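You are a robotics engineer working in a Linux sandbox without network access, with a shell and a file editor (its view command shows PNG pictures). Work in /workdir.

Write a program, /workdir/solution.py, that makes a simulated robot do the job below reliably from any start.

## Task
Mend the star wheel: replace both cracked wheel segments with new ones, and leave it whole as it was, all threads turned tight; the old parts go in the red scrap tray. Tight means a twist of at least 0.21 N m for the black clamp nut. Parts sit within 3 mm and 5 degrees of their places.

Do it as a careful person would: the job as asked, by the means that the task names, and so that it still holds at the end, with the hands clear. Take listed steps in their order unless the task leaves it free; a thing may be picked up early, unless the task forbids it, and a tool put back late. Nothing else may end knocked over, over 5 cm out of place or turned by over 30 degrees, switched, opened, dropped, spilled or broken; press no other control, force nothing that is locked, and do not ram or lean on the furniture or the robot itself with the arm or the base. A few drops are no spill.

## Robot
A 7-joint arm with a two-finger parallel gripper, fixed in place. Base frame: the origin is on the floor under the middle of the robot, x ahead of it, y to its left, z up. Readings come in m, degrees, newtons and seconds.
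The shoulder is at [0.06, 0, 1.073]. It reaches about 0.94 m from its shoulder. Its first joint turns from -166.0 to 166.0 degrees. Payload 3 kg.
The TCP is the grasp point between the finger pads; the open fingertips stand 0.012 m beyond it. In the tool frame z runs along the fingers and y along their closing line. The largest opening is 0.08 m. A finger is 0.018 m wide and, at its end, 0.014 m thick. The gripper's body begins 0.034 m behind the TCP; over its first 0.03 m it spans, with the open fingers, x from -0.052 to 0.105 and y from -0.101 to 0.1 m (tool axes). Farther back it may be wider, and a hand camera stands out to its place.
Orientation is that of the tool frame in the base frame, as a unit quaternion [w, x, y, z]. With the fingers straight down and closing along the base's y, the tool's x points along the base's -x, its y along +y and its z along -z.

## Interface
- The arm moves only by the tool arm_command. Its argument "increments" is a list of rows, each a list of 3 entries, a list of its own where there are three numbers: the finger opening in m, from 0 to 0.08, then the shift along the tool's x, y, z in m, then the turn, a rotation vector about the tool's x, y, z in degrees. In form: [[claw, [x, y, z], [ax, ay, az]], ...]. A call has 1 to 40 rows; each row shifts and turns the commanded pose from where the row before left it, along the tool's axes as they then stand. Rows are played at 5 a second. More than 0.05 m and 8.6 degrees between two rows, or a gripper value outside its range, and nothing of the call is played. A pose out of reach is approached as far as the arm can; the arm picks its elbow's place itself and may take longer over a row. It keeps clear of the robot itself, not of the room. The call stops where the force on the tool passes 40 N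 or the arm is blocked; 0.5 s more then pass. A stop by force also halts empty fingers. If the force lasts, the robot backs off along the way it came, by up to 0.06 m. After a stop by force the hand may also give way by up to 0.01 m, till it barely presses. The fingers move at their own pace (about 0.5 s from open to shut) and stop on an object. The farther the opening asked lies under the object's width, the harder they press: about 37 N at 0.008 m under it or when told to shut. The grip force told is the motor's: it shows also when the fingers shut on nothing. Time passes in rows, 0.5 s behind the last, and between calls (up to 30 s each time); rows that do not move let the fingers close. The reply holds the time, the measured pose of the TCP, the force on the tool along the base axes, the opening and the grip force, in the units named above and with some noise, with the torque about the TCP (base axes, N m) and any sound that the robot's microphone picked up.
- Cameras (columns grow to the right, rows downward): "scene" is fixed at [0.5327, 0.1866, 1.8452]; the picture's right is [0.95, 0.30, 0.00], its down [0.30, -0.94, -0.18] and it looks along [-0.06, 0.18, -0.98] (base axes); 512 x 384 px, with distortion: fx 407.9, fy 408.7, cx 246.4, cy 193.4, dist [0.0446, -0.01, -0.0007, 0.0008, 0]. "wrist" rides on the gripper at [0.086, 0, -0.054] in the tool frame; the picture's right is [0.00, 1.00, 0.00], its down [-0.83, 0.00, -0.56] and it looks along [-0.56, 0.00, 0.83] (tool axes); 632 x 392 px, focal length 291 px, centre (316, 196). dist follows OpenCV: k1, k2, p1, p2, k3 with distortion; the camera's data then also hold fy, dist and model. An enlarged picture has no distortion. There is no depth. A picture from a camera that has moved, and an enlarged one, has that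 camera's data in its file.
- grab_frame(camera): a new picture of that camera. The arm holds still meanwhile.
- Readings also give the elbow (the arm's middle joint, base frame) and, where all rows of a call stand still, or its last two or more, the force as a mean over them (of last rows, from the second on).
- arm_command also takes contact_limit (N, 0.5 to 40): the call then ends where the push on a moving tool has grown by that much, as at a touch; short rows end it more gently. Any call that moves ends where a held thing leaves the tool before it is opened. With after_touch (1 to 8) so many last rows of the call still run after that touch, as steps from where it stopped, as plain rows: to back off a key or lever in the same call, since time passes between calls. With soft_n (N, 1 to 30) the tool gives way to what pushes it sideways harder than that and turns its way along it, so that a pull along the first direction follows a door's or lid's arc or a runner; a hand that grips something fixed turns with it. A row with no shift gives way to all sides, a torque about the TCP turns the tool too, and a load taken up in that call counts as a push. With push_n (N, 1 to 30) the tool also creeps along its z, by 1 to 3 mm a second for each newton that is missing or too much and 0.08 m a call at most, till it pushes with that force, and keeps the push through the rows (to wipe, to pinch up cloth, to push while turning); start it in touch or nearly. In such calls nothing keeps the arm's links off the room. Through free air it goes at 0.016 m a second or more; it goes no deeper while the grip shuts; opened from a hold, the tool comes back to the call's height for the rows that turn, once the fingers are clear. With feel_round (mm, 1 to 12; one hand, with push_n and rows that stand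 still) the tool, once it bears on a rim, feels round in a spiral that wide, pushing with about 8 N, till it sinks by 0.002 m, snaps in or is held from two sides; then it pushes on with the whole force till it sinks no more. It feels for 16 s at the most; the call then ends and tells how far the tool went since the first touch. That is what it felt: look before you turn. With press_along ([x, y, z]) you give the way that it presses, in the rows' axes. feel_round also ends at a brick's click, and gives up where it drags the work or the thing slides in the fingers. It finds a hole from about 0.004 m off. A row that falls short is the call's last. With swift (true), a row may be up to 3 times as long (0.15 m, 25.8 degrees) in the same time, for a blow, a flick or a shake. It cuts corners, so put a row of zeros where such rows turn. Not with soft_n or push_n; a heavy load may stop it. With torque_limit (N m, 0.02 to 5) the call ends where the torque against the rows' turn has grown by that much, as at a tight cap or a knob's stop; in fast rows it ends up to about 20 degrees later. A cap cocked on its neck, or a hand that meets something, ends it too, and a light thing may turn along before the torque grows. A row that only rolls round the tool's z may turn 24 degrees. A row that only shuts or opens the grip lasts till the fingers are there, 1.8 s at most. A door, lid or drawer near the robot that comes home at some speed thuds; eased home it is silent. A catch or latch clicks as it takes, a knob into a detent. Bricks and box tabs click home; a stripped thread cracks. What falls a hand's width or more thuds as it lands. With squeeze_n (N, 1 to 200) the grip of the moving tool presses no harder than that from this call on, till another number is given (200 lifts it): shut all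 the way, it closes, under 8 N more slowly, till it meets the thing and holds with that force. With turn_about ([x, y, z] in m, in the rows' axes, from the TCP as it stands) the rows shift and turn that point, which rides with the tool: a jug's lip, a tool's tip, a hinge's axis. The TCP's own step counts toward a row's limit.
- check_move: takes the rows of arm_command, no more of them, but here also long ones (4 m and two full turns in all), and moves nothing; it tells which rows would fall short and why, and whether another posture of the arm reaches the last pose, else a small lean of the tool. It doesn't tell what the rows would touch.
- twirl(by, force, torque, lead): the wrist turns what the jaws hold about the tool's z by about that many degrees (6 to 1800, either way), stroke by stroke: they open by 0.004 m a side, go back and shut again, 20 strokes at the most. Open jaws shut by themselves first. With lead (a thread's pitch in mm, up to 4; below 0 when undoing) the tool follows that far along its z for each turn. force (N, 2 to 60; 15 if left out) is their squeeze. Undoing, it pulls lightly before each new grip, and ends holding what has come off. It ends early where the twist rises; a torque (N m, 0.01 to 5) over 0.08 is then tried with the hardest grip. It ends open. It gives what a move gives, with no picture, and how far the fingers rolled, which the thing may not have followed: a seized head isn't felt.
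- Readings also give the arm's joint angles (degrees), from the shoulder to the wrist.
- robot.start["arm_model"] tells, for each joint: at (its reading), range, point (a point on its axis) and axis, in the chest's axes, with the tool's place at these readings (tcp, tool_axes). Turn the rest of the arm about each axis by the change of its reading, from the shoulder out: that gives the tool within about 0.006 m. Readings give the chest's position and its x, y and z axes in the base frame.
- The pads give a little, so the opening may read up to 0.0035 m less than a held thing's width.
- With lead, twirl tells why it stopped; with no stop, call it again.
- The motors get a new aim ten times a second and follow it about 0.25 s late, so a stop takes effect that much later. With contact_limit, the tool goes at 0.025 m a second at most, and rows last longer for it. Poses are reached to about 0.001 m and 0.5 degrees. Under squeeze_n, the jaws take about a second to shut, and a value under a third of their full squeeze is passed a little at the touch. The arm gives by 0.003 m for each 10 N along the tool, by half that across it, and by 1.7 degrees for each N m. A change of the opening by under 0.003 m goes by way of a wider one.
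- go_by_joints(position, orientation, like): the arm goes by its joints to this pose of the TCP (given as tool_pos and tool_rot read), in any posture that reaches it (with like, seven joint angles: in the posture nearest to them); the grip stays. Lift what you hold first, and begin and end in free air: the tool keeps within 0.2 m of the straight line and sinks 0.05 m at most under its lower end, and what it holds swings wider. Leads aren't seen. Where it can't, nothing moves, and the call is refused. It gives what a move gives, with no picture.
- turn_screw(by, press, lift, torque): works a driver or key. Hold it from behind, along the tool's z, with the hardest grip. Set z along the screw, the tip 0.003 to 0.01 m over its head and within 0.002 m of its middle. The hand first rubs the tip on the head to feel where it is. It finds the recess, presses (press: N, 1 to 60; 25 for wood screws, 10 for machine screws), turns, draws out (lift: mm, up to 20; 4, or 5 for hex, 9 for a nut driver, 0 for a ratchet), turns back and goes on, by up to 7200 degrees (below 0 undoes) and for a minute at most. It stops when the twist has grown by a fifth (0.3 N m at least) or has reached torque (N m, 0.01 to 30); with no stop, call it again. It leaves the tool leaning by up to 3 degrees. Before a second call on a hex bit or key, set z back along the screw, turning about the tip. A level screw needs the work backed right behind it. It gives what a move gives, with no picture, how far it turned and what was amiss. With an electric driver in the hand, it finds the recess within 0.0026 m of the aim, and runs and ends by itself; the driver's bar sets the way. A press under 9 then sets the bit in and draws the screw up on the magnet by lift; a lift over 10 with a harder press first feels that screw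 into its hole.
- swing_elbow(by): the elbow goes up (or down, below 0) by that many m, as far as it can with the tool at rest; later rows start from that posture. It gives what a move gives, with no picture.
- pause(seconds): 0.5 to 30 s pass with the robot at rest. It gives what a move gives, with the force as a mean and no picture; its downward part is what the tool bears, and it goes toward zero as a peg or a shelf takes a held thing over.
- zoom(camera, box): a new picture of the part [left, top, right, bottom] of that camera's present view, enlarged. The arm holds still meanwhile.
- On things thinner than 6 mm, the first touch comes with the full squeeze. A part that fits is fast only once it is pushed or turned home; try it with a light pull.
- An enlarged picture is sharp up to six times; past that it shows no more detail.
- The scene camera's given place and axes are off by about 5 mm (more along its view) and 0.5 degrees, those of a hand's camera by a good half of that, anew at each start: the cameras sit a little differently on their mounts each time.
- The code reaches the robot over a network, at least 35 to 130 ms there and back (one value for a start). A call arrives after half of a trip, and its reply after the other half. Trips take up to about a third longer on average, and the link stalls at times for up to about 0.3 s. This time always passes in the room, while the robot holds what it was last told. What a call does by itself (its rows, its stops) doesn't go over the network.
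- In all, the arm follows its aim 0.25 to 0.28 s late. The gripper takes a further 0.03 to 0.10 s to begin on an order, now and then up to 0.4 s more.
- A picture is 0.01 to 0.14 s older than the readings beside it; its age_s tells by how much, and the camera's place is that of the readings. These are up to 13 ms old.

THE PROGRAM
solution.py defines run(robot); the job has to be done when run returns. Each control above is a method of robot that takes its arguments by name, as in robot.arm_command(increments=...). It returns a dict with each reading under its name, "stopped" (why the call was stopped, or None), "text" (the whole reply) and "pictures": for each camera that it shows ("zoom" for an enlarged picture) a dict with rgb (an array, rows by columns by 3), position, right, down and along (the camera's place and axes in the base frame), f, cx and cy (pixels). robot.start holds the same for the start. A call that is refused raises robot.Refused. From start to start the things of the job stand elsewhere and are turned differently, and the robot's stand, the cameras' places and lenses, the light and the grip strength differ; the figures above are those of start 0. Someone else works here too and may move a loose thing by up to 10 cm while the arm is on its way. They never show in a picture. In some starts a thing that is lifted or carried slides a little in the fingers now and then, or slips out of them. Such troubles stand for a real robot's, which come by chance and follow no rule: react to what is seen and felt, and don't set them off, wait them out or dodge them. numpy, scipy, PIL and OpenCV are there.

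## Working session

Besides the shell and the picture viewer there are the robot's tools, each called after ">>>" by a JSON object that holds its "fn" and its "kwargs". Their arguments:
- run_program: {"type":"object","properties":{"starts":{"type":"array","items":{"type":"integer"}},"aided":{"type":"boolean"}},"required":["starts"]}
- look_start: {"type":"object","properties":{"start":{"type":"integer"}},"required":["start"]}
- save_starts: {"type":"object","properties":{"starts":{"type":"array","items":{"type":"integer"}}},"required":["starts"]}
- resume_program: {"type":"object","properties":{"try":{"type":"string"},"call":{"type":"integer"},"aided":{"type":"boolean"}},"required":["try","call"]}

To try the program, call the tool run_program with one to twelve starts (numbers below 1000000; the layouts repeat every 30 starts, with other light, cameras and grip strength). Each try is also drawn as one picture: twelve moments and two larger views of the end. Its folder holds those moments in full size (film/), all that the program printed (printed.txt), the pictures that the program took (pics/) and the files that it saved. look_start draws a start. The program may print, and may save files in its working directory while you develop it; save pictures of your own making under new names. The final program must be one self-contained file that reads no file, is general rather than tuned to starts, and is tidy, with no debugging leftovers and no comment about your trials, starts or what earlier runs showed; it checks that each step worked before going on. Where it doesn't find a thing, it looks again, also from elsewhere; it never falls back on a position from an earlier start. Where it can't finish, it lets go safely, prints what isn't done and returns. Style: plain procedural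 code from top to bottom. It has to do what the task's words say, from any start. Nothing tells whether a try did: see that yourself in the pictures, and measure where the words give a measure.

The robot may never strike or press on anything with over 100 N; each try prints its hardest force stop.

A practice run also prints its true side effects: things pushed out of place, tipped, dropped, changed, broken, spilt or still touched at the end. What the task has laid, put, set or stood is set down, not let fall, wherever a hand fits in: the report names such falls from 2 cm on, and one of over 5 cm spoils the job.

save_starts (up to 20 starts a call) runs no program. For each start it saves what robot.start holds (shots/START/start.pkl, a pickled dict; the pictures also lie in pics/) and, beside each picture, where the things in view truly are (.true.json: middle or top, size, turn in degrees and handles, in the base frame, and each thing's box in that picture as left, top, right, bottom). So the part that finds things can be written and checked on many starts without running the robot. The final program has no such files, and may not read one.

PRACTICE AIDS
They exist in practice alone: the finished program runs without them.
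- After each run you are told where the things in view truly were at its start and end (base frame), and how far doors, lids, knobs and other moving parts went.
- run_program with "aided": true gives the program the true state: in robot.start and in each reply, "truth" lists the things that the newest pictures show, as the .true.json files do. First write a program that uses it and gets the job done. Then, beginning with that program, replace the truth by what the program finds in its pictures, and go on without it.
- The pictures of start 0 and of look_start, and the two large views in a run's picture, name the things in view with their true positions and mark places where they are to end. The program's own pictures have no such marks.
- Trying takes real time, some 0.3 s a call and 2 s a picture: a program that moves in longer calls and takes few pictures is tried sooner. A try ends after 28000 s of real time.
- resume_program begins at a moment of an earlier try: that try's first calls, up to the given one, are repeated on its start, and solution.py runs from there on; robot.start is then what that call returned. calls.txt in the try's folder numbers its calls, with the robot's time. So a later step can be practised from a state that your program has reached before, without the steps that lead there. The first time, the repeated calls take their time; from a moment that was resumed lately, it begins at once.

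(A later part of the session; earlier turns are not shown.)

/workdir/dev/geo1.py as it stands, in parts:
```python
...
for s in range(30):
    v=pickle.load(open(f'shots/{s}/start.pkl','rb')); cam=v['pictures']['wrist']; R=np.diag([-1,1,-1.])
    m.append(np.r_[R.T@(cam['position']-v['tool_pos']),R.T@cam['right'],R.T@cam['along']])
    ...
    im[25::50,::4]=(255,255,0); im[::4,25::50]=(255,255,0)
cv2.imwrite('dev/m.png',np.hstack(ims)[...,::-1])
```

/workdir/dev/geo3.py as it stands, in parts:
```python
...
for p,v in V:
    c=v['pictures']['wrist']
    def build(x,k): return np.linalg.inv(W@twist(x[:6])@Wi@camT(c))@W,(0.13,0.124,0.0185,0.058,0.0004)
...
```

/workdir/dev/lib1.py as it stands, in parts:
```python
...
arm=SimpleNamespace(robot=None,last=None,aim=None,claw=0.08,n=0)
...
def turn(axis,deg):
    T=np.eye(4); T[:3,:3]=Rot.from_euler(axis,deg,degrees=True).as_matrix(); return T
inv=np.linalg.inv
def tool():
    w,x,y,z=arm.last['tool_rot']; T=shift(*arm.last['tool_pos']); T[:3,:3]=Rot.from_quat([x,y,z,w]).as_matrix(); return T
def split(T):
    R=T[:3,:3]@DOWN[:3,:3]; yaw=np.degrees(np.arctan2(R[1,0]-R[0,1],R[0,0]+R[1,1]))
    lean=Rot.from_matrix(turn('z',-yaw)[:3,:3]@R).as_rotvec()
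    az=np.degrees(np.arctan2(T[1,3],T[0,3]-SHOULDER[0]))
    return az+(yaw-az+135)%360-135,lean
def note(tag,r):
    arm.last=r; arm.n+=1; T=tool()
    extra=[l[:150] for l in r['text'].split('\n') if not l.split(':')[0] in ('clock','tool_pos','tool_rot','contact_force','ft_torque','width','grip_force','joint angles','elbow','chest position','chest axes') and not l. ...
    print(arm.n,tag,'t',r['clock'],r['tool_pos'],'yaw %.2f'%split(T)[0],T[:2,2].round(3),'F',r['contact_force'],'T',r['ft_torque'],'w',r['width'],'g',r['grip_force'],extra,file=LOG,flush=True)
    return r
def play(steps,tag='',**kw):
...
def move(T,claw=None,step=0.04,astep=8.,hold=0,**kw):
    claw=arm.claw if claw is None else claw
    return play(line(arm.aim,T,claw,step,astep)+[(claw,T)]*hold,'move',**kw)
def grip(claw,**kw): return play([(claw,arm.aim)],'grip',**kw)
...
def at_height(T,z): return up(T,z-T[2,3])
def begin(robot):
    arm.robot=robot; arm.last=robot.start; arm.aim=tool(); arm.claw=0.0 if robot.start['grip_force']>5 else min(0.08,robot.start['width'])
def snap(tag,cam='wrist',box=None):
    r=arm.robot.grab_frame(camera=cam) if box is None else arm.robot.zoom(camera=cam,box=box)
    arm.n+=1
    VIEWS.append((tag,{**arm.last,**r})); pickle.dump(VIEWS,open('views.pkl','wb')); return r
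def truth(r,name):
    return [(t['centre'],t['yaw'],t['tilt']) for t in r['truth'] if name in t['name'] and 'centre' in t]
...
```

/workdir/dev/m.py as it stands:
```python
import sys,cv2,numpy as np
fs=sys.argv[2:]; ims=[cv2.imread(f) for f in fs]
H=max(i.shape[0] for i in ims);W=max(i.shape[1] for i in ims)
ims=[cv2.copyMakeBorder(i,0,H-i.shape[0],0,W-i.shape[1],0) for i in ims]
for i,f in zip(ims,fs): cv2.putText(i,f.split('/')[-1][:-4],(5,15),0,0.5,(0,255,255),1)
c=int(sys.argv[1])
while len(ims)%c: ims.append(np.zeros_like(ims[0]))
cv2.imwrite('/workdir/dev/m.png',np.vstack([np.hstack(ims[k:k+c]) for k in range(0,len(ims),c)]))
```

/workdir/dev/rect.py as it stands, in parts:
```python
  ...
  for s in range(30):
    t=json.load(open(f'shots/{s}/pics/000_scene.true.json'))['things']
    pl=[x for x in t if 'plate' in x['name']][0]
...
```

```bash
cd /workdir; grep -n -E " (on|back) " runs/014_start9/log.txt | head -14 | cut -c1-250; grep undo runs/012_start9/log.txt | head -24 | cut -c1-130; grep -B3 -m1 " on " runs/014_start9/log.txt | cut -c1-330
```

```text
7:7 move [0.499  0.3572 0.86  ] t 353.9 [0.4993, 0.3577, 0.8631] yaw 45.03 [0.002 0.001] F [-1.5, -0.2, -2.0] T [0.23, -0.2, 0.01] w 0.0175 g 43.2 ["stopped in row 14: the force on the tool changed by as much as was asked; the commanded pose now lies
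13:13 move [0.4983 0.3565 0.86  ] t 361.5 [0.4982, 0.357, 0.8628] yaw 45.03 [0.002 0.001] F [0.0, 0.4, -2.5] T [-0.19, -0.11, 0.03] w 0.0175 g 42.9 ["stopped in row 14: the force on the tool changed by as much as was asked; the commanded pose now lie
23:23 move [0.5004 0.3586 0.86  ] t 373.1 [0.5, 0.3578, 0.8797] yaw 45.03 [-0.002 -0.005] F [0.4, 0.3, -4.5] T [-0.01, -0.05, 0.02] w 0.0175 g 43.0 ["stopped in row 7: the force on the tool changed by as much as was asked; the commanded pose now lies
30:30 move [0.5004 0.3558 0.86  ] t 379.8 [0.5012, 0.3556, 0.88] yaw 45.03 [0.003 0.003] F [-1.3, -0.1, -0.8] T [0.12, -0.04, 0.06] w 0.0175 g 43.4 ["stopped in row 7: the force on the tool changed by as much as was asked; the commanded pose now lies
37:37 move [0.499  0.3572 0.86  ] t 386.2 [0.4998, 0.357, 0.8799] yaw 42.71 [0.003 0.003] F [-0.5, 0.2, -2.6] T [0.03, -0.07, -0.01] w 0.0175 g 42.7 ["stopped in row 6: the force on the tool changed by as much as was asked; the commanded pose now lie
40:40 move [0.499  0.3572 0.86  ] t 391.4 [0.4996, 0.3577, 0.8631] yaw 44.92 [0.003 0.003] F [0.8, 0.4, -2.4] T [0.11, -0.04, 0.0] w 0.0175 g 42.7 ["stopped in row 14: the force on the tool changed by as much as was asked; the commanded pose now lies
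61:64 move [0.5301 0.3883 0.846 ] t 414.6 [0.5297, 0.3875, 0.8511] yaw 93.32 [0.003 0.   ] F [-0.4, 1.1, 0.1] T [-0.05, -0.01, -0.01] w 0.0287 g 43.5 ["stopped in row 7: the force on the tool changed by as much as was asked; the commanded pose now li
62:65 on [0.5301 0.3883 0.8498] t 416.8 [0.5291, 0.3882, 0.8509] yaw -3.21 [-0.006 -0.002] F [-5.7, -4.0, 1.4] T [0.03, -0.01, 0.01] w 0.0288 g 43.1 []
63:67 back [0.5301 0.3883 0.8498] t 420.5 [0.5295, 0.3891, 0.8502] yaw 93.00 [-0.003 -0.   ] F [-5.4, -2.6, 1.1] T [0.03, 0.0, -0.04] w 0.0292 g 42.7 ['mean force: [-3.0, -0.73, 0.64]']
64:68 on [0.5301 0.3883 0.8494] t 422.6 [0.5306, 0.3881, 0.85] yaw -3.44 [0.    0.002] F [-0.7, -3.3, 1.0] T [0.0, 0.04, 0.01] w 0.0292 g 42.5 []
65:70 back [0.5301 0.3883 0.8494] t 425.3 [0.5295, 0.3889, 0.8494] yaw 93.00 [-0.003 -0.006] F [-4.0, -1.1, 0.5] T [-0.01, 0.07, -0.01] w 0.0293 g 43.3 ['mean force: [-2.25, -0.08, 0.46]']
66:71 on [0.5301 0.3883 0.8491] t 427.5 [0.5304, 0.3883, 0.8491] yaw -3.44 [-0.006  0.002] F [-3.8, -0.3, 0.2] T [0.26, -0.06, 0.01] w 0.0292 g 43.2 []
67:73 back [0.5301 0.3883 0.8491] t 430.8 [0.5297, 0.3891, 0.8493] yaw 93.00 [-0.003 -0.003] F [-3.2, -0.6, -0.3] T [0.0, 0.06, 0.05] w 0.0287 g 43.5 ['mean force: [-1.15, -0.15, 0.08]']
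68:74 on [0.5301 0.3883 0.8488] t 432.9 [0.5305, 0.3882, 0.8494] yaw -3.44 [-0.002  0.   ] F [-4.0, -3.0, 0.0] T [0.08, -0.04, -0.03] w 0.0286 g 42.5 []
16 undo [0.4565 0.3685 0.8483] t 21.1 [0.4563, 0.3687, 0.8443] yaw 213.35 [ 0.001 -0.002] F [1.2, 1.7, -10.0] T [0.02, -0.04, 0.04
17 undo [0.4565 0.3685 0.8487] t 24.9 [0.4564, 0.3688, 0.8447] yaw 213.24 [-0.001 -0.004] F [3.0, 5.5, -13.9] T [0.0, -0.06, 0.06]
18 undo [0.4565 0.3685 0.849 ] t 28.7 [0.4565, 0.3688, 0.8456] yaw 213.24 [-0.002 -0.001] F [4.3, 4.8, -9.6] T [-0.02, -0.05, 0.02
19 undo [0.4565 0.3685 0.8493] t 32.5 [0.4569, 0.369, 0.8458] yaw 213.24 [-0.001 -0.002] F [2.5, 3.1, -10.0] T [0.02, -0.02, 0.0] 
20 undo [0.4565 0.3685 0.8497] t 36.3 [0.4564, 0.3687, 0.8465] yaw 212.77 [-0.    -0.006] F [1.4, 2.7, -8.9] T [0.05, -0.06, 0.01]
21 undo [0.4565 0.3685 0.85  ] t 40.0 [0.4563, 0.3686, 0.8469] yaw 213.10 [-0.002  0.001] F [2.0, 1.8, -8.5] T [0.08, -0.14, 0.01]
22 undo [0.4565 0.3685 0.8503] t 43.8 [0.4564, 0.3687, 0.8476] yaw 213.10 [-0.001 -0.002] F [1.8, 2.0, -8.1] T [-0.02, -0.14, 0.01
23 undo [0.4565 0.3685 0.8507] t 47.4 [0.4573, 0.3692, 0.8472] yaw 213.10 [0. 0.] F [2.9, 1.7, -8.4] T [0.01, -0.02, 0.03] w 0.029
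24 undo [0.4565 0.3685 0.851 ] t 51.2 [0.457, 0.3689, 0.8476] yaw 213.35 [-0.001 -0.002] F [2.9, 4.1, -10.8] T [0.04, -0.09, -0.04
25 undo [0.4565 0.3685 0.8513] t 55.0 [0.4567, 0.3689, 0.8484] yaw 213.24 [0.002 0.001] F [2.1, 5.6, -8.6] T [-0.01, -0.08, 0.02] 
26 undo [0.4565 0.3685 0.8517] t 58.8 [0.456, 0.3686, 0.8487] yaw 213.10 [-0.001 -0.002] F [-0.3, 0.2, -11.1] T [0.03, 0.04, 0.03]
27 undo [0.4565 0.3685 0.852 ] t 62.5 [0.457, 0.3691, 0.849] yaw 213.35 [-0.002  0.001] F [1.4, 6.1, -10.2] T [-0.05, -0.07, -0.01
28 undo [0.4565 0.3685 0.8523] t 66.2 [0.4565, 0.3687, 0.8494] yaw 213.35 [-0.001 -0.002] F [1.8, 2.2, -8.5] T [0.07, -0.03, -0.01
29 undo [0.4565 0.3685 0.8527] t 70.2 [0.4563, 0.3686, 0.8495] yaw 213.10 [-0.003  0.003] F [-4.1, 1.3, -9.9] T [0.04, 0.0, -0.04]
30 undo [0.4565 0.3685 0.853 ] t 74.0 [0.4569, 0.369, 0.8497] yaw 213.46 [0.002 0.001] F [2.6, 4.5, -10.5] T [0.03, -0.01, 0.04] w
31 undo [0.4565 0.3685 0.8533] t 77.7 [0.4566, 0.3688, 0.8511] yaw 213.35 [-0.001 -0.004] F [2.3, 2.4, -9.9] T [0.03, -0.03, 0.02]
32 undo [0.4565 0.3685 0.8537] t 81.6 [0.4567, 0.3689, 0.8511] yaw 213.24 [-0.001 -0.002] F [2.3, 6.1, -11.6] T [-0.04, -0.04, 0.0
33 undo [0.4565 0.3685 0.854 ] t 85.4 [0.4566, 0.3689, 0.852] yaw 213.24 [ 0.001 -0.002] F [2.1, 4.8, -9.6] T [0.06, -0.06, -0.01]
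34 undo [0.4565 0.3685 0.8543] t 89.2 [0.4567, 0.369, 0.852] yaw 213.35 [ 0.003 -0.003] F [5.7, 4.8, -12.1] T [0.07, -0.06, 0.01] 
35 undo [0.4565 0.3685 0.8547] t 93.0 [0.4569, 0.369, 0.8527] yaw 213.24 [ 0.001 -0.002] F [2.4, 4.4, -9.0] T [0.01, -0.04, -0.01]
36 undo [0.4565 0.3685 0.855 ] t 96.8 [0.4566, 0.3688, 0.8527] yaw 213.46 [-0.002 -0.001] F [3.8, 5.6, -8.4] T [0.01, 0.06, 0.02] 
37 undo [0.4565 0.3685 0.8553] t 100.6 [0.4569, 0.369, 0.853] yaw 213.24 [ 0.001 -0.002] F [2.0, 5.3, -10.5] T [0.0, -0.03, -0.01]
38 undo [0.4565 0.3685 0.8557] t 104.0 [0.457, 0.3678, 0.8579] yaw 213.24 [-0.001  0.002] F [1.1, -0.4, -0.6] T [0.0, 0.04, -0.01]
58 undo [0.5104 0.3147 0.8483] t 129.5 [0.5092, 0.3149, 0.8437] yaw 153.29 [-0.006  0.001] F [-3.1, 0.4, -10.0] T [0.08, -0.07, 0.
4 move [0.499  0.3572 0.887 ] t 348.6 [0.4994, 0.3567, 0.8869] yaw 44.92 [-0.003  0.003] F [-0.3, 0.2, -4.1] T [0.01, -0.02, 0.02] w 0.0175 g 42.8 []
5 move [0.499  0.3572 0.887 ] t 349.3 [0.4994, 0.3567, 0.887] yaw 44.92 [-0.003  0.003] F [0.0, -0.2, -5.1] T [0.01, 0.0, 0.0] w 0.0175 g 42.8 []
6 move [0.499  0.3572 0.887 ] t 350.1 [0.4994, 0.358, 0.8866] yaw 44.92 [ 0.006 -0.004] F [0.8, 0.2, -4.4] T [0.02, 0.02, 0.02] w 0.0175 g 43.6 []
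7 move [0.499  0.3572 0.86  ] t 353.9 [0.4993, 0.3577, 0.8631] yaw 45.03 [0.002 0.001] F [-1.5, -0.2, -2.0] T [0.23, -0.2, 0.01] w 0.0175 g 43.2 ["stopped in row 14: the force on the tool changed by as much as was asked; the commanded pose now lies on the row's line, as far along as the tool got"]
```

```bash
cd /workdir; grep -n -E " 530.7 s| 609.9 s| 612.7 s" runs/014_start9/calls.txt; cp dev/lib1.py solution.py; cat >> solution.py <<'EOF'
def F(): return np.round(arm.last.get('mean force',arm.last['contact_force']),1)
def run(robot):
    begin(robot)
    G=tool()
    for i in range(16):
        play([(0.0,arm.aim@turn('z',1.0*k)) for k in (1,2,3)],'tight'); o=(inv(G)@tool())
        r=arm.last
        print('ang %.1f'%np.degrees(np.arctan2(o[1,0],o[0,0])),F(),r['ft_torque'],[t for t in truth(snap('x'),'nut') if t[0][2]>0.8],r['text'].split('\n')[-1][:100] if 'chest' not in r['text'].split('\n')[-1] else '')
    grip(0.04); move(G@turn('z',-20),astep=8); grip(0)
    for i in range(16):
        play([(0.0,arm.aim@turn('z',1.0*k)) for k in (1,2,3,4)],'tight'); o=(inv(G)@tool())
        r=arm.last
        print('ang %.1f'%np.degrees(np.arctan2(o[1,0],o[0,0])),F(),r['ft_torque'],[t for t in truth(snap('x'),'nut') if t[0][2]>0.8],r['text'].split('\n')[-1][:100] if 'chest' not in r['text'].split('\n')[-1] else '')
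    grip(0.04); move(at_height(arm.aim,0.92))
EOF
```

```text
262:262 530.7 s arm_command
263:263 530.7 s grab_frame
336:336 609.9 s arm_command
339:339 612.7 s arm_command
```

>>> {"fn": "resume_program", "kwargs": {"try": "014_start9", "call": 262, "aided": true}}

```text
start 9: the program ran to its end; ended at 583 s after 69 calls; force stops 0; side effects: none; picture: runs/015_start9/film.png
truly, at the start (base frame, m): blue wheel segment middle [0.558, 0.417, 0.81], turned -45.0 degrees; blue wheel segment middle [0.285, 0.556, 0.748], turned -116.0 degrees; blue wheel segment middle [0.586, 0.469, 0.748], turned -59.0 degrees; blue wheel segment middle [0.558, 0.297, 0.81], turned -135.0 degrees; round clamp plate middle [0.499, 0.357, 0.846], turned -45.0 degrees; black clamp nut middle [0.53, 0.388, 0.836], turned -45.0 degrees; black clamp nut middle [0.456, 0.368, 0.836], turned -45.0 degrees; black clamp nut middle [0.51, 0.315, 0.836], turned -45.0 degrees; cracked wheel segment middle [0.439, 0.417, 0.81], turned 45.0 degrees; cracked wheel segment middle [0.439, 0.297, 0.81], turned 135.0 degrees; red scrap tray top [0.711, 0.145, 0.744], turned -45.0 degrees
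truly, at the end (base frame, m): blue wheel segment middle [0.558, 0.417, 0.81], turned -45.0 degrees; blue wheel segment middle [0.285, 0.556, 0.748], turned -116.0 degrees; blue wheel segment middle [0.586, 0.469, 0.748], turned -59.0 degrees; blue wheel segment middle [0.558, 0.297, 0.81], turned -135.0 degrees; round clamp plate middle [0.499, 0.358, 0.846], turned -45.0 degrees; black clamp nut middle [0.64, -0.011, 0.75], turned -38.0 degrees; black clamp nut middle [0.53, 0.388, 0.836], turned -149.0 degrees; black clamp nut middle [0.591, 0.039, 0.75], turned -105.0 degrees; cracked wheel segment middle [0.438, 0.417, 0.81], turned 45.0 degrees; cracked wheel segment middle [0.439, 0.298, 0.81], turned 135.0 degrees; red scrap tray top [0.711, 0.145, 0.744], turned -45.0 degrees; leaflet middle [0.708, 0.632, 0.873], turned -40.0 degrees; red scrap tray middle [0.711, 0.145, 0.757], turned -45.0 degrees
8, 0.836], -128.0, 0)] 
ang 8.7 [ 0.2 -1.2  1.7] [-0.05, -0.08, 0.26] [([0.53, 0.388, 0.836], -130.0, 0)] 
ang 11.7 [-1.  -0.5  2.9] [-0.02, -0.04, 0.26] [([0.53, 0.388, 0.836], -133.0, 0)] 
ang 14.5 [0.5 0.  3.9] [-0.3, -0.05, 0.35] [([0.53, 0.388, 0.836], -136.0, 0)] 
ang 17.2 [ 0.3 -1.9  3. ] [0.21, 0.06, 0.42] [([0.53, 0.388, 0.836], -138.0, 0)] 
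ang 20.3 [-0.1  0.7  2.2] [0.01, 0.01, 0.62] [([0.53, 0.388, 0.836], -141.0, 0)] 
ang 23.2 [-0.6  0.4  3.6] [-0.06, 0.0, 0.65] [([0.53, 0.388, 0.836], -143.0, 0)] 
ang 26.1 [-0.3 -1.   2.9] [0.04, -0.01, 0.7] [([0.53, 0.388, 0.836], -145.0, 0)] 
ang 29.6 [-1.5 -2.2  4.8] [0.07, -0.01, 0.41] [([0.53, 0.388, 0.836], -145.0, 0)] 
ang 32.7 [-0.1 -3.4  4. ] [0.19, 0.02, 0.38] [([0.53, 0.388, 0.836], -146.0, 0)] 
ang 35.6 [ 0.6 -1.1  2.3] [0.06, 0.07, 0.43] [([0.53, 0.388, 0.836], -146.0, 0)] 
ang 38.8 [ 0.4 -1.9  2.1] [-0.12, 0.0, 0.35] [([0.53, 0.388, 0.836], -146.0, 0)] 
ang 41.8 [ 4.2 -0.9  0.7] [-0.2, 0.0, 0.18] [([0.53, 0.388, 0.836], -146.0, 0)] 
ang 45.0 [ 0.9 -2.6  1.1] [-0.13, -0.02, 0.19] [([0.53, 0.388, 0.836], -146.0, 0)] 
ang 48.0 [-0.4 -2.2  0.6] [0.23, 0.01, 0.05] [([0.53, 0.388, 0.836], -146.0, 0)] 
ang -16.1 [-0.4 -0.9  0.8] [0.06, 0.16, 0.21] [([0.53, 0.388, 0.836], -146.0, 0)] 
ang -11.8 [-0.2 -0.1  0.1] [-0.03, 0.01, 0.11] [([0.53, 0.388, 0.836], -146.0, 0)] 
ang -8.3 [-0.4 -0.5 -0.3] [0.04, 0.13, 0.2] [([0.53, 0.388, 0.836], -146.0, 0)] 
ang -4.7 [ 0.6 -0.6  0.5] [-0.06, -0.05, 0.54] [([0.53, 0.388, 0.836], -147.0, 0)] 
ang -0.5 [ 0.5 -0.3  0.8] [0.01, -0.04, 0.59] [([0.53, 0.388, 0.836], -147.0, 0)] 
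ang 3.5 [ 0.8 -0.6  0.3] [-0.09, -0.06, 0.39] [([0.53, 0.388, 0.836], -147.0, 0)] 
ang 7.6 [ 0.8 -0.5  0.3] [0.11, 0.04, 0.27] [([0.53, 0.388, 0.836], -148.0, 0)] 
ang 11.6 [-1.   0.4 -0.1] [-0.05, -0.05, 0.27] [([0.53, 0.388, 0.836], -148.0, 0)] 
ang 16.0 [ 0.9 -0.3 -0.4] [-0.18, -0.1, 0.21] [([0.53, 0.388, 0.836], -148.0, 0)] 
ang 20.0 [-0.7  1.  -0.3] [-0.15, -0.09, 0.06] [([0.53, 0.388, 0.836], -148.0, 0)] 
ang 23.7 [ 0.9 -0.4 -0.4] [-0.02, 0.0, 0.27] [([0.53, 0.388, 0.836], -148.0, 0)] 
ang 27.3 [-0.2 -0.9  0.8] [-0.1, -0.04, 0.41] [([0.53, 0.388, 0.836], -148.0, 0)] 
ang 31.1 [0.7 1.7 0.1] [-0.02, -0.04, 0.56] [([0.53, 0.388, 0.836], -149.0, 0)] 
ang 35.6 [ 0.3 -1.1  1.6] [-0.27, 0.06, 0.31] [([0.53, 0.388, 0.836], -149.0, 0)] 
ang 39.7 [-0.4 -3.8  1.2] [-0.11, 0.07, 0.28] [([0.53, 0.388, 0.836], -149.0, 0)] 
ang 43.5 [ 3.6 -2.5 -0.4] [0.06, -0.02, 0.32] [([0.53, 0.388, 0.836], -149.0, 0)]
```

```bash
cd /workdir; cat > dev/q.py <<'EOF'
import pickle,numpy as np,cv2,json
ims=[]
for s in range(30):
    r=pickle.load(open(f'shots/{s}/start.pkl','rb'))
    w=r['pictures']['wrist']; c=r['pictures']['scene']
    t=json.load(open(f'shots/{s}/pics/000_scene.true.json'))['things']
    print(s,r['tool_pos'],r['tool_rot'],w['rgb'].shape,round(w['f']),w['cx'],w['cy'],'dist' in w,c['rgb'].shape,round(c['f']),np.round(c['position'],2),[ (x.get('centre'),x['yaw']) for x in t if 'leaf' in x['name']])
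    if s in (2,5,7,9,12,14,17,22,24,27,28,29):
        im=c['rgb'].copy(); cv2.putText(im,str(s),(5,25),0,1,(255,255,0),2); ims.append(cv2.resize(im,(512,384)))
cv2.imwrite('dev/m.png',np.vstack([np.hstack(ims[k:k+4]) for k in range(0,12,4)])[...,::-1])
print({k:v for k,v in w.items() if k!='rgb'})
EOF
python3 dev/q.py
```

```text
0 [0.4361, 0.2125, 1.0686] [0.0, 0.0, 1.0, 0.0] (392, 632, 3) 291 316.0 196.0 False (384, 512, 3) 408 [0.53 0.19 1.85] []
1 [0.338, 0.3929, 1.1095] [0.0, 0.0, 1.0, 0.0] (392, 632, 3) 291 316.0 196.0 False (384, 512, 3) 523 [0.28 0.01 2.17] []
2 [0.3437, 0.4417, 1.0662] [0.0, 0.0, 1.0, 0.0] (392, 632, 3) 291 316.0 196.0 False (384, 512, 3) 523 [ 0.33 -0.42  1.97] []
3 [0.3945, 0.1141, 1.1] [0.0, 0.0, 1.0, 0.0] (392, 632, 3) 291 316.0 196.0 False (384, 512, 3) 523 [0.11 0.25 2.14] []
4 [0.4194, -0.0409, 1.1275] [0.0, 0.0, 1.0, 0.0] (392, 632, 3) 291 316.0 196.0 False (384, 512, 3) 505 [0.37 0.11 1.87] []
5 [0.4447, 0.1787, 1.1107] [0.0, 0.0, 1.0, 0.0] (392, 632, 3) 291 316.0 196.0 False (384, 512, 3) 425 [0.18 0.29 1.86] []
6 [0.3917, 0.1237, 1.1035] [0.0, 0.0, 1.0, 0.0] (392, 632, 3) 291 316.0 196.0 False (384, 512, 3) 503 [ 0.24 -0.28  1.8 ] []
7 [0.5334, -0.0732, 1.1296] [0.0, 0.0, 1.0, 0.0] (392, 632, 3) 291 316.0 196.0 False (384, 512, 3) 523 [ 0.47 -0.15  2.2 ] []
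8 [0.3386, 0.3966, 1.1437] [0.0, 0.0, 1.0, 0.0] (392, 632, 3) 291 316.0 196.0 False (384, 512, 3) 523 [ 0.37 -0.09  1.82] []
9 [0.393, 0.2844, 1.0786] [0.0, 0.0, 1.0, 0.0] (392, 632, 3) 291 316.0 196.0 False (384, 512, 3) 437 [0.51 0.11 1.83] []
10 [0.4229, 0.0715, 1.1447] [0.0, 0.0, 1.0, 0.0] (392, 632, 3) 291 316.0 196.0 False (384, 512, 3) 470 [0.32 0.2  1.88] []
11 [0.3946, -0.2823, 1.0511] [0.0, 0.0, 1.0, 0.0] (392, 632, 3) 291 316.0 196.0 False (384, 512, 3) 362 [0.28 0.31 1.84] []
12 [0.2665, 0.4182, 1.057] [0.0, 0.0, 1.0, 0.0] (392, 632, 3) 291 316.0 196.0 False (384, 512, 3) 523 [ 0.31 -0.07  2.24] []
13 [0.3461, 0.4401, 1.0808] [0.0, 0.0, 1.0, 0.0] (392, 632, 3) 291 316.0 196.0 False (384, 512, 3) 449 [0.38 0.24 1.87] []
14 [0.0888, 0.4729, 1.1183] [0.0, 0.0, 1.0, 0.0] (392, 632, 3) 291 316.0 196.0 False (384, 512, 3) 396 [ 0.62 -0.16  1.73] []
15 [0.3093, 0.427, 1.118] [0.0, 0.0, 1.0, 0.0] (392, 632, 3) 291 316.0 196.0 False (384, 512, 3) 499 [ 0.36 -0.07  1.85] []
16 [0.1767, 0.3624, 1.1109] [0.0, 0.0, 1.0, 0.0] (392, 632, 3) 291 316.0 196.0 False (384, 512, 3) 523 [0.12 0.2  2.21] []
17 [0.0833, 0.4767, 1.0677] [0.0, 0.0, 1.0, 0.0] (392, 632, 3) 291 316.0 196.0 False (384, 512, 3) 473 [0.38 0.33 1.88] []
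18 [0.2448, 0.3747, 1.0527] [0.0, 0.0, 1.0, 0.0] (392, 632, 3) 291 316.0 196.0 False (384, 512, 3) 502 [0.41 0.01 1.83] []
19 [0.293, 0.4771, 1.1111] [0.0, 0.0, 1.0, 0.0] (392, 632, 3) 291 316.0 196.0 False (384, 512, 3) 476 [ 0.4  -0.14  1.72] [([0.574, 0.596, 0.873], -51.0)]
20 [0.1953, 0.4722, 1.1031] [0.0, 0.0, 1.0, 0.0] (392, 632, 3) 291 316.0 196.0 False (384, 512, 3) 523 [0.33 0.2  1.87] []
21 [0.3881, 0.064, 1.0877] [0.0, 0.0, 1.0, 0.0] (392, 632, 3) 291 316.0 196.0 False (384, 512, 3) 365 [0.15 0.26 1.81] []
22 [0.4102, 0.3668, 1.0783] [0.0, 0.0, 1.0, 0.0] (392, 632, 3) 291 316.0 196.0 False (384, 512, 3) 481 [-0.25  0.37  1.63] []
23 [0.1902, 0.5065, 1.0995] [0.0, 0.0, 1.0, 0.0] (392, 632, 3) 291 316.0 196.0 False (384, 512, 3) 451 [ 0.48 -0.23  1.74] []
24 [0.3967, 0.1063, 1.094] [0.0, 0.0, 1.0, 0.0] (392, 632, 3) 291 316.0 196.0 False (384, 512, 3) 463 [-0.08 -0.69  1.48] []
25 [0.3651, 0.1126, 1.1387] [0.0, 0.0, 1.0, 0.0] (392, 632, 3) 291 316.0 196.0 False (384, 512, 3) 500 [0.42 0.14 1.88] []
26 [0.1269, 0.5299, 1.1419] [0.0, -0.001, 1.0, 0.001] (392, 632, 3) 291 316.0 196.0 False (384, 512, 3) 354 [0.57 0.18 1.85] []
27 [0.0557, 0.5042, 1.1453] [0.0, 0.0, 1.0, 0.0] (392, 632, 3) 291 316.0 196.0 False (384, 512, 3) 465 [0.14 0.33 1.81] []
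28 [0.3091, 0.4669, 1.0852] [0.0, 0.0, 1.0, 0.0] (392, 632, 3) 291 316.0 196.0 False (384, 512, 3) 470 [0.29 0.1  1.81] [([0.645, 0.62, 0.873], -49.0)]
29 [0.0432, 0.3878, 1.158] [0.0, 0.0, 1.0, 0.0] (392, 632, 3) 291 316.0 196.0 False (384, 512, 3) 486 [0.23 0.04 1.81] []
{'position': array([-0.0432,  0.388 ,  1.2124]), 'right': array([7.0e-04, 1.0e+00, 1.5e-03]), 'down': array([ 0.8273, -0.0014,  0.5617]), 'along': array([ 5.617e-01,  8.000e-04, -8.273e-01]), 'f': 290.6, 'cx': 316.0, 'cy': 196.0, 'age_s': 0.085}
```

View /workdir/dev/m.png

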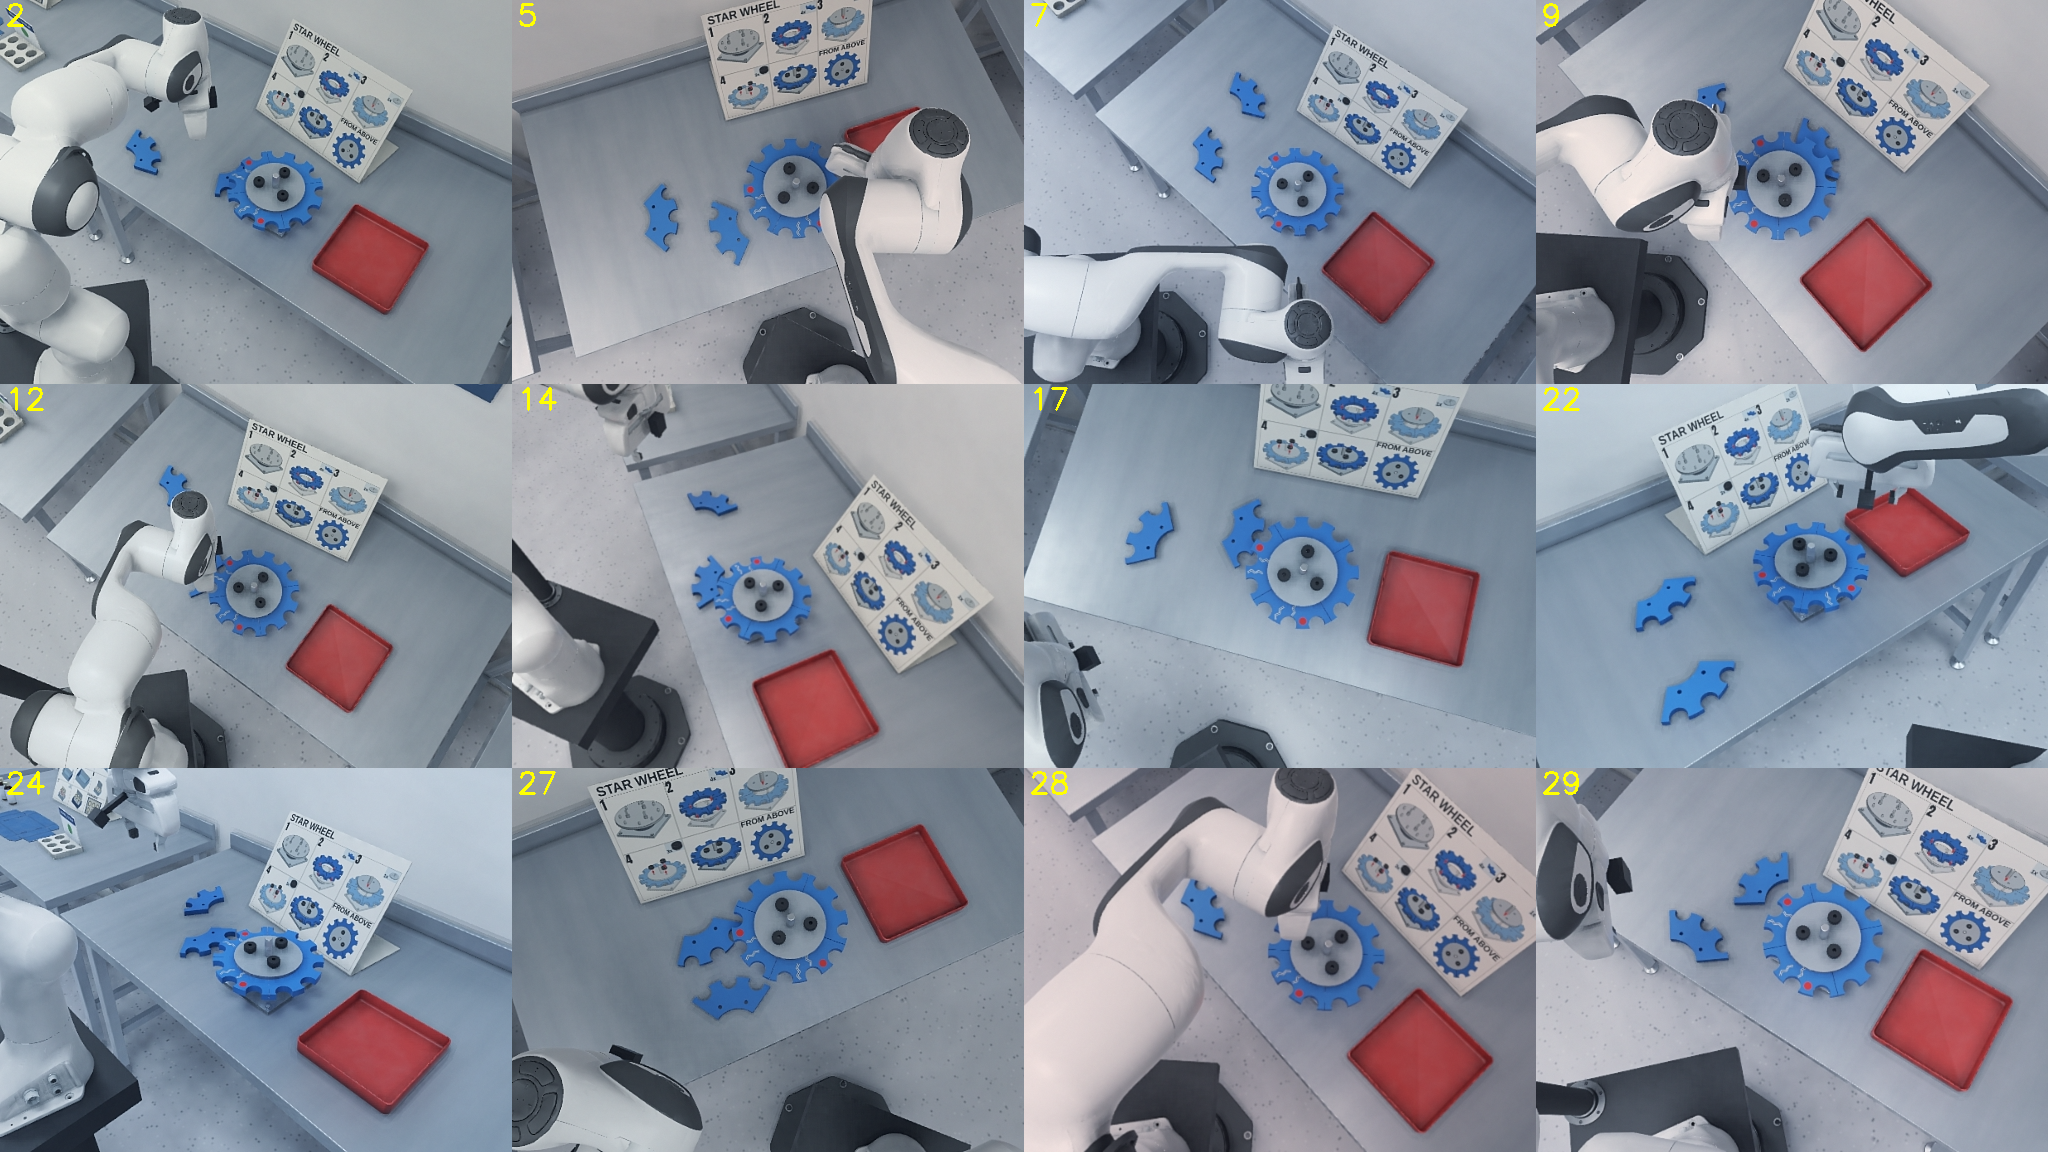

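```bash
cd /workdir; cat > dev/q.py <<'EOF'
import pickle,numpy as np,cv2,json,collections
S=collections.defaultdict(set)
for s in range(30):
  for c in ('scene','wrist'):
    for x in json.load(open(f'shots/{s}/pics/000_{c}.true.json'))['things']:
        if 'tray' in x['name'] or 'leaf' in x['name']: S[x['name'],'top' in x].add(str(x.get('size')))
print(S)
t=json.load(open(f'shots/19/pics/000_scene.true.json'))['things']
for x in t: 
    if x['name'] in('leaflet','red scrap tray','round clamp plate'): print(x)
EOF
python3 dev/q.py; python3 dev/m.py 2 runs/012_start9/pics/{234,236,239}_wrist.png runs/013_start9/pics/356_zoom.png
```

```text
defaultdict(<class 'set'>, {('red scrap tray', True): {'[0.208, 0.218]'}, ('red scrap tray', False): {'[0.22, 0.23, 0.035]'}, ('leaflet', False): {'[0.42, 0.193, 0.265]'}})
{'name': 'round clamp plate', 'centre': [0.357, 0.428, 0.846], 'size': [0.155, 0.155, 0.056], 'yaw': -45.0, 'tilt': 0, 'foot_top_z': [0.818, 0.874], 'box': [233, 129, 304, 192]}
{'name': 'red scrap tray', 'top': [0.569, 0.216, 0.744], 'size': [0.208, 0.218], 'yaw': -45.0}
{'name': 'leaflet', 'centre': [0.574, 0.596, 0.873], 'size': [0.42, 0.193, 0.265], 'yaw': -51.0, 'tilt': 0, 'foot_top_z': [0.74, 1.005], 'box': [284, -9, 487, 214]}
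```

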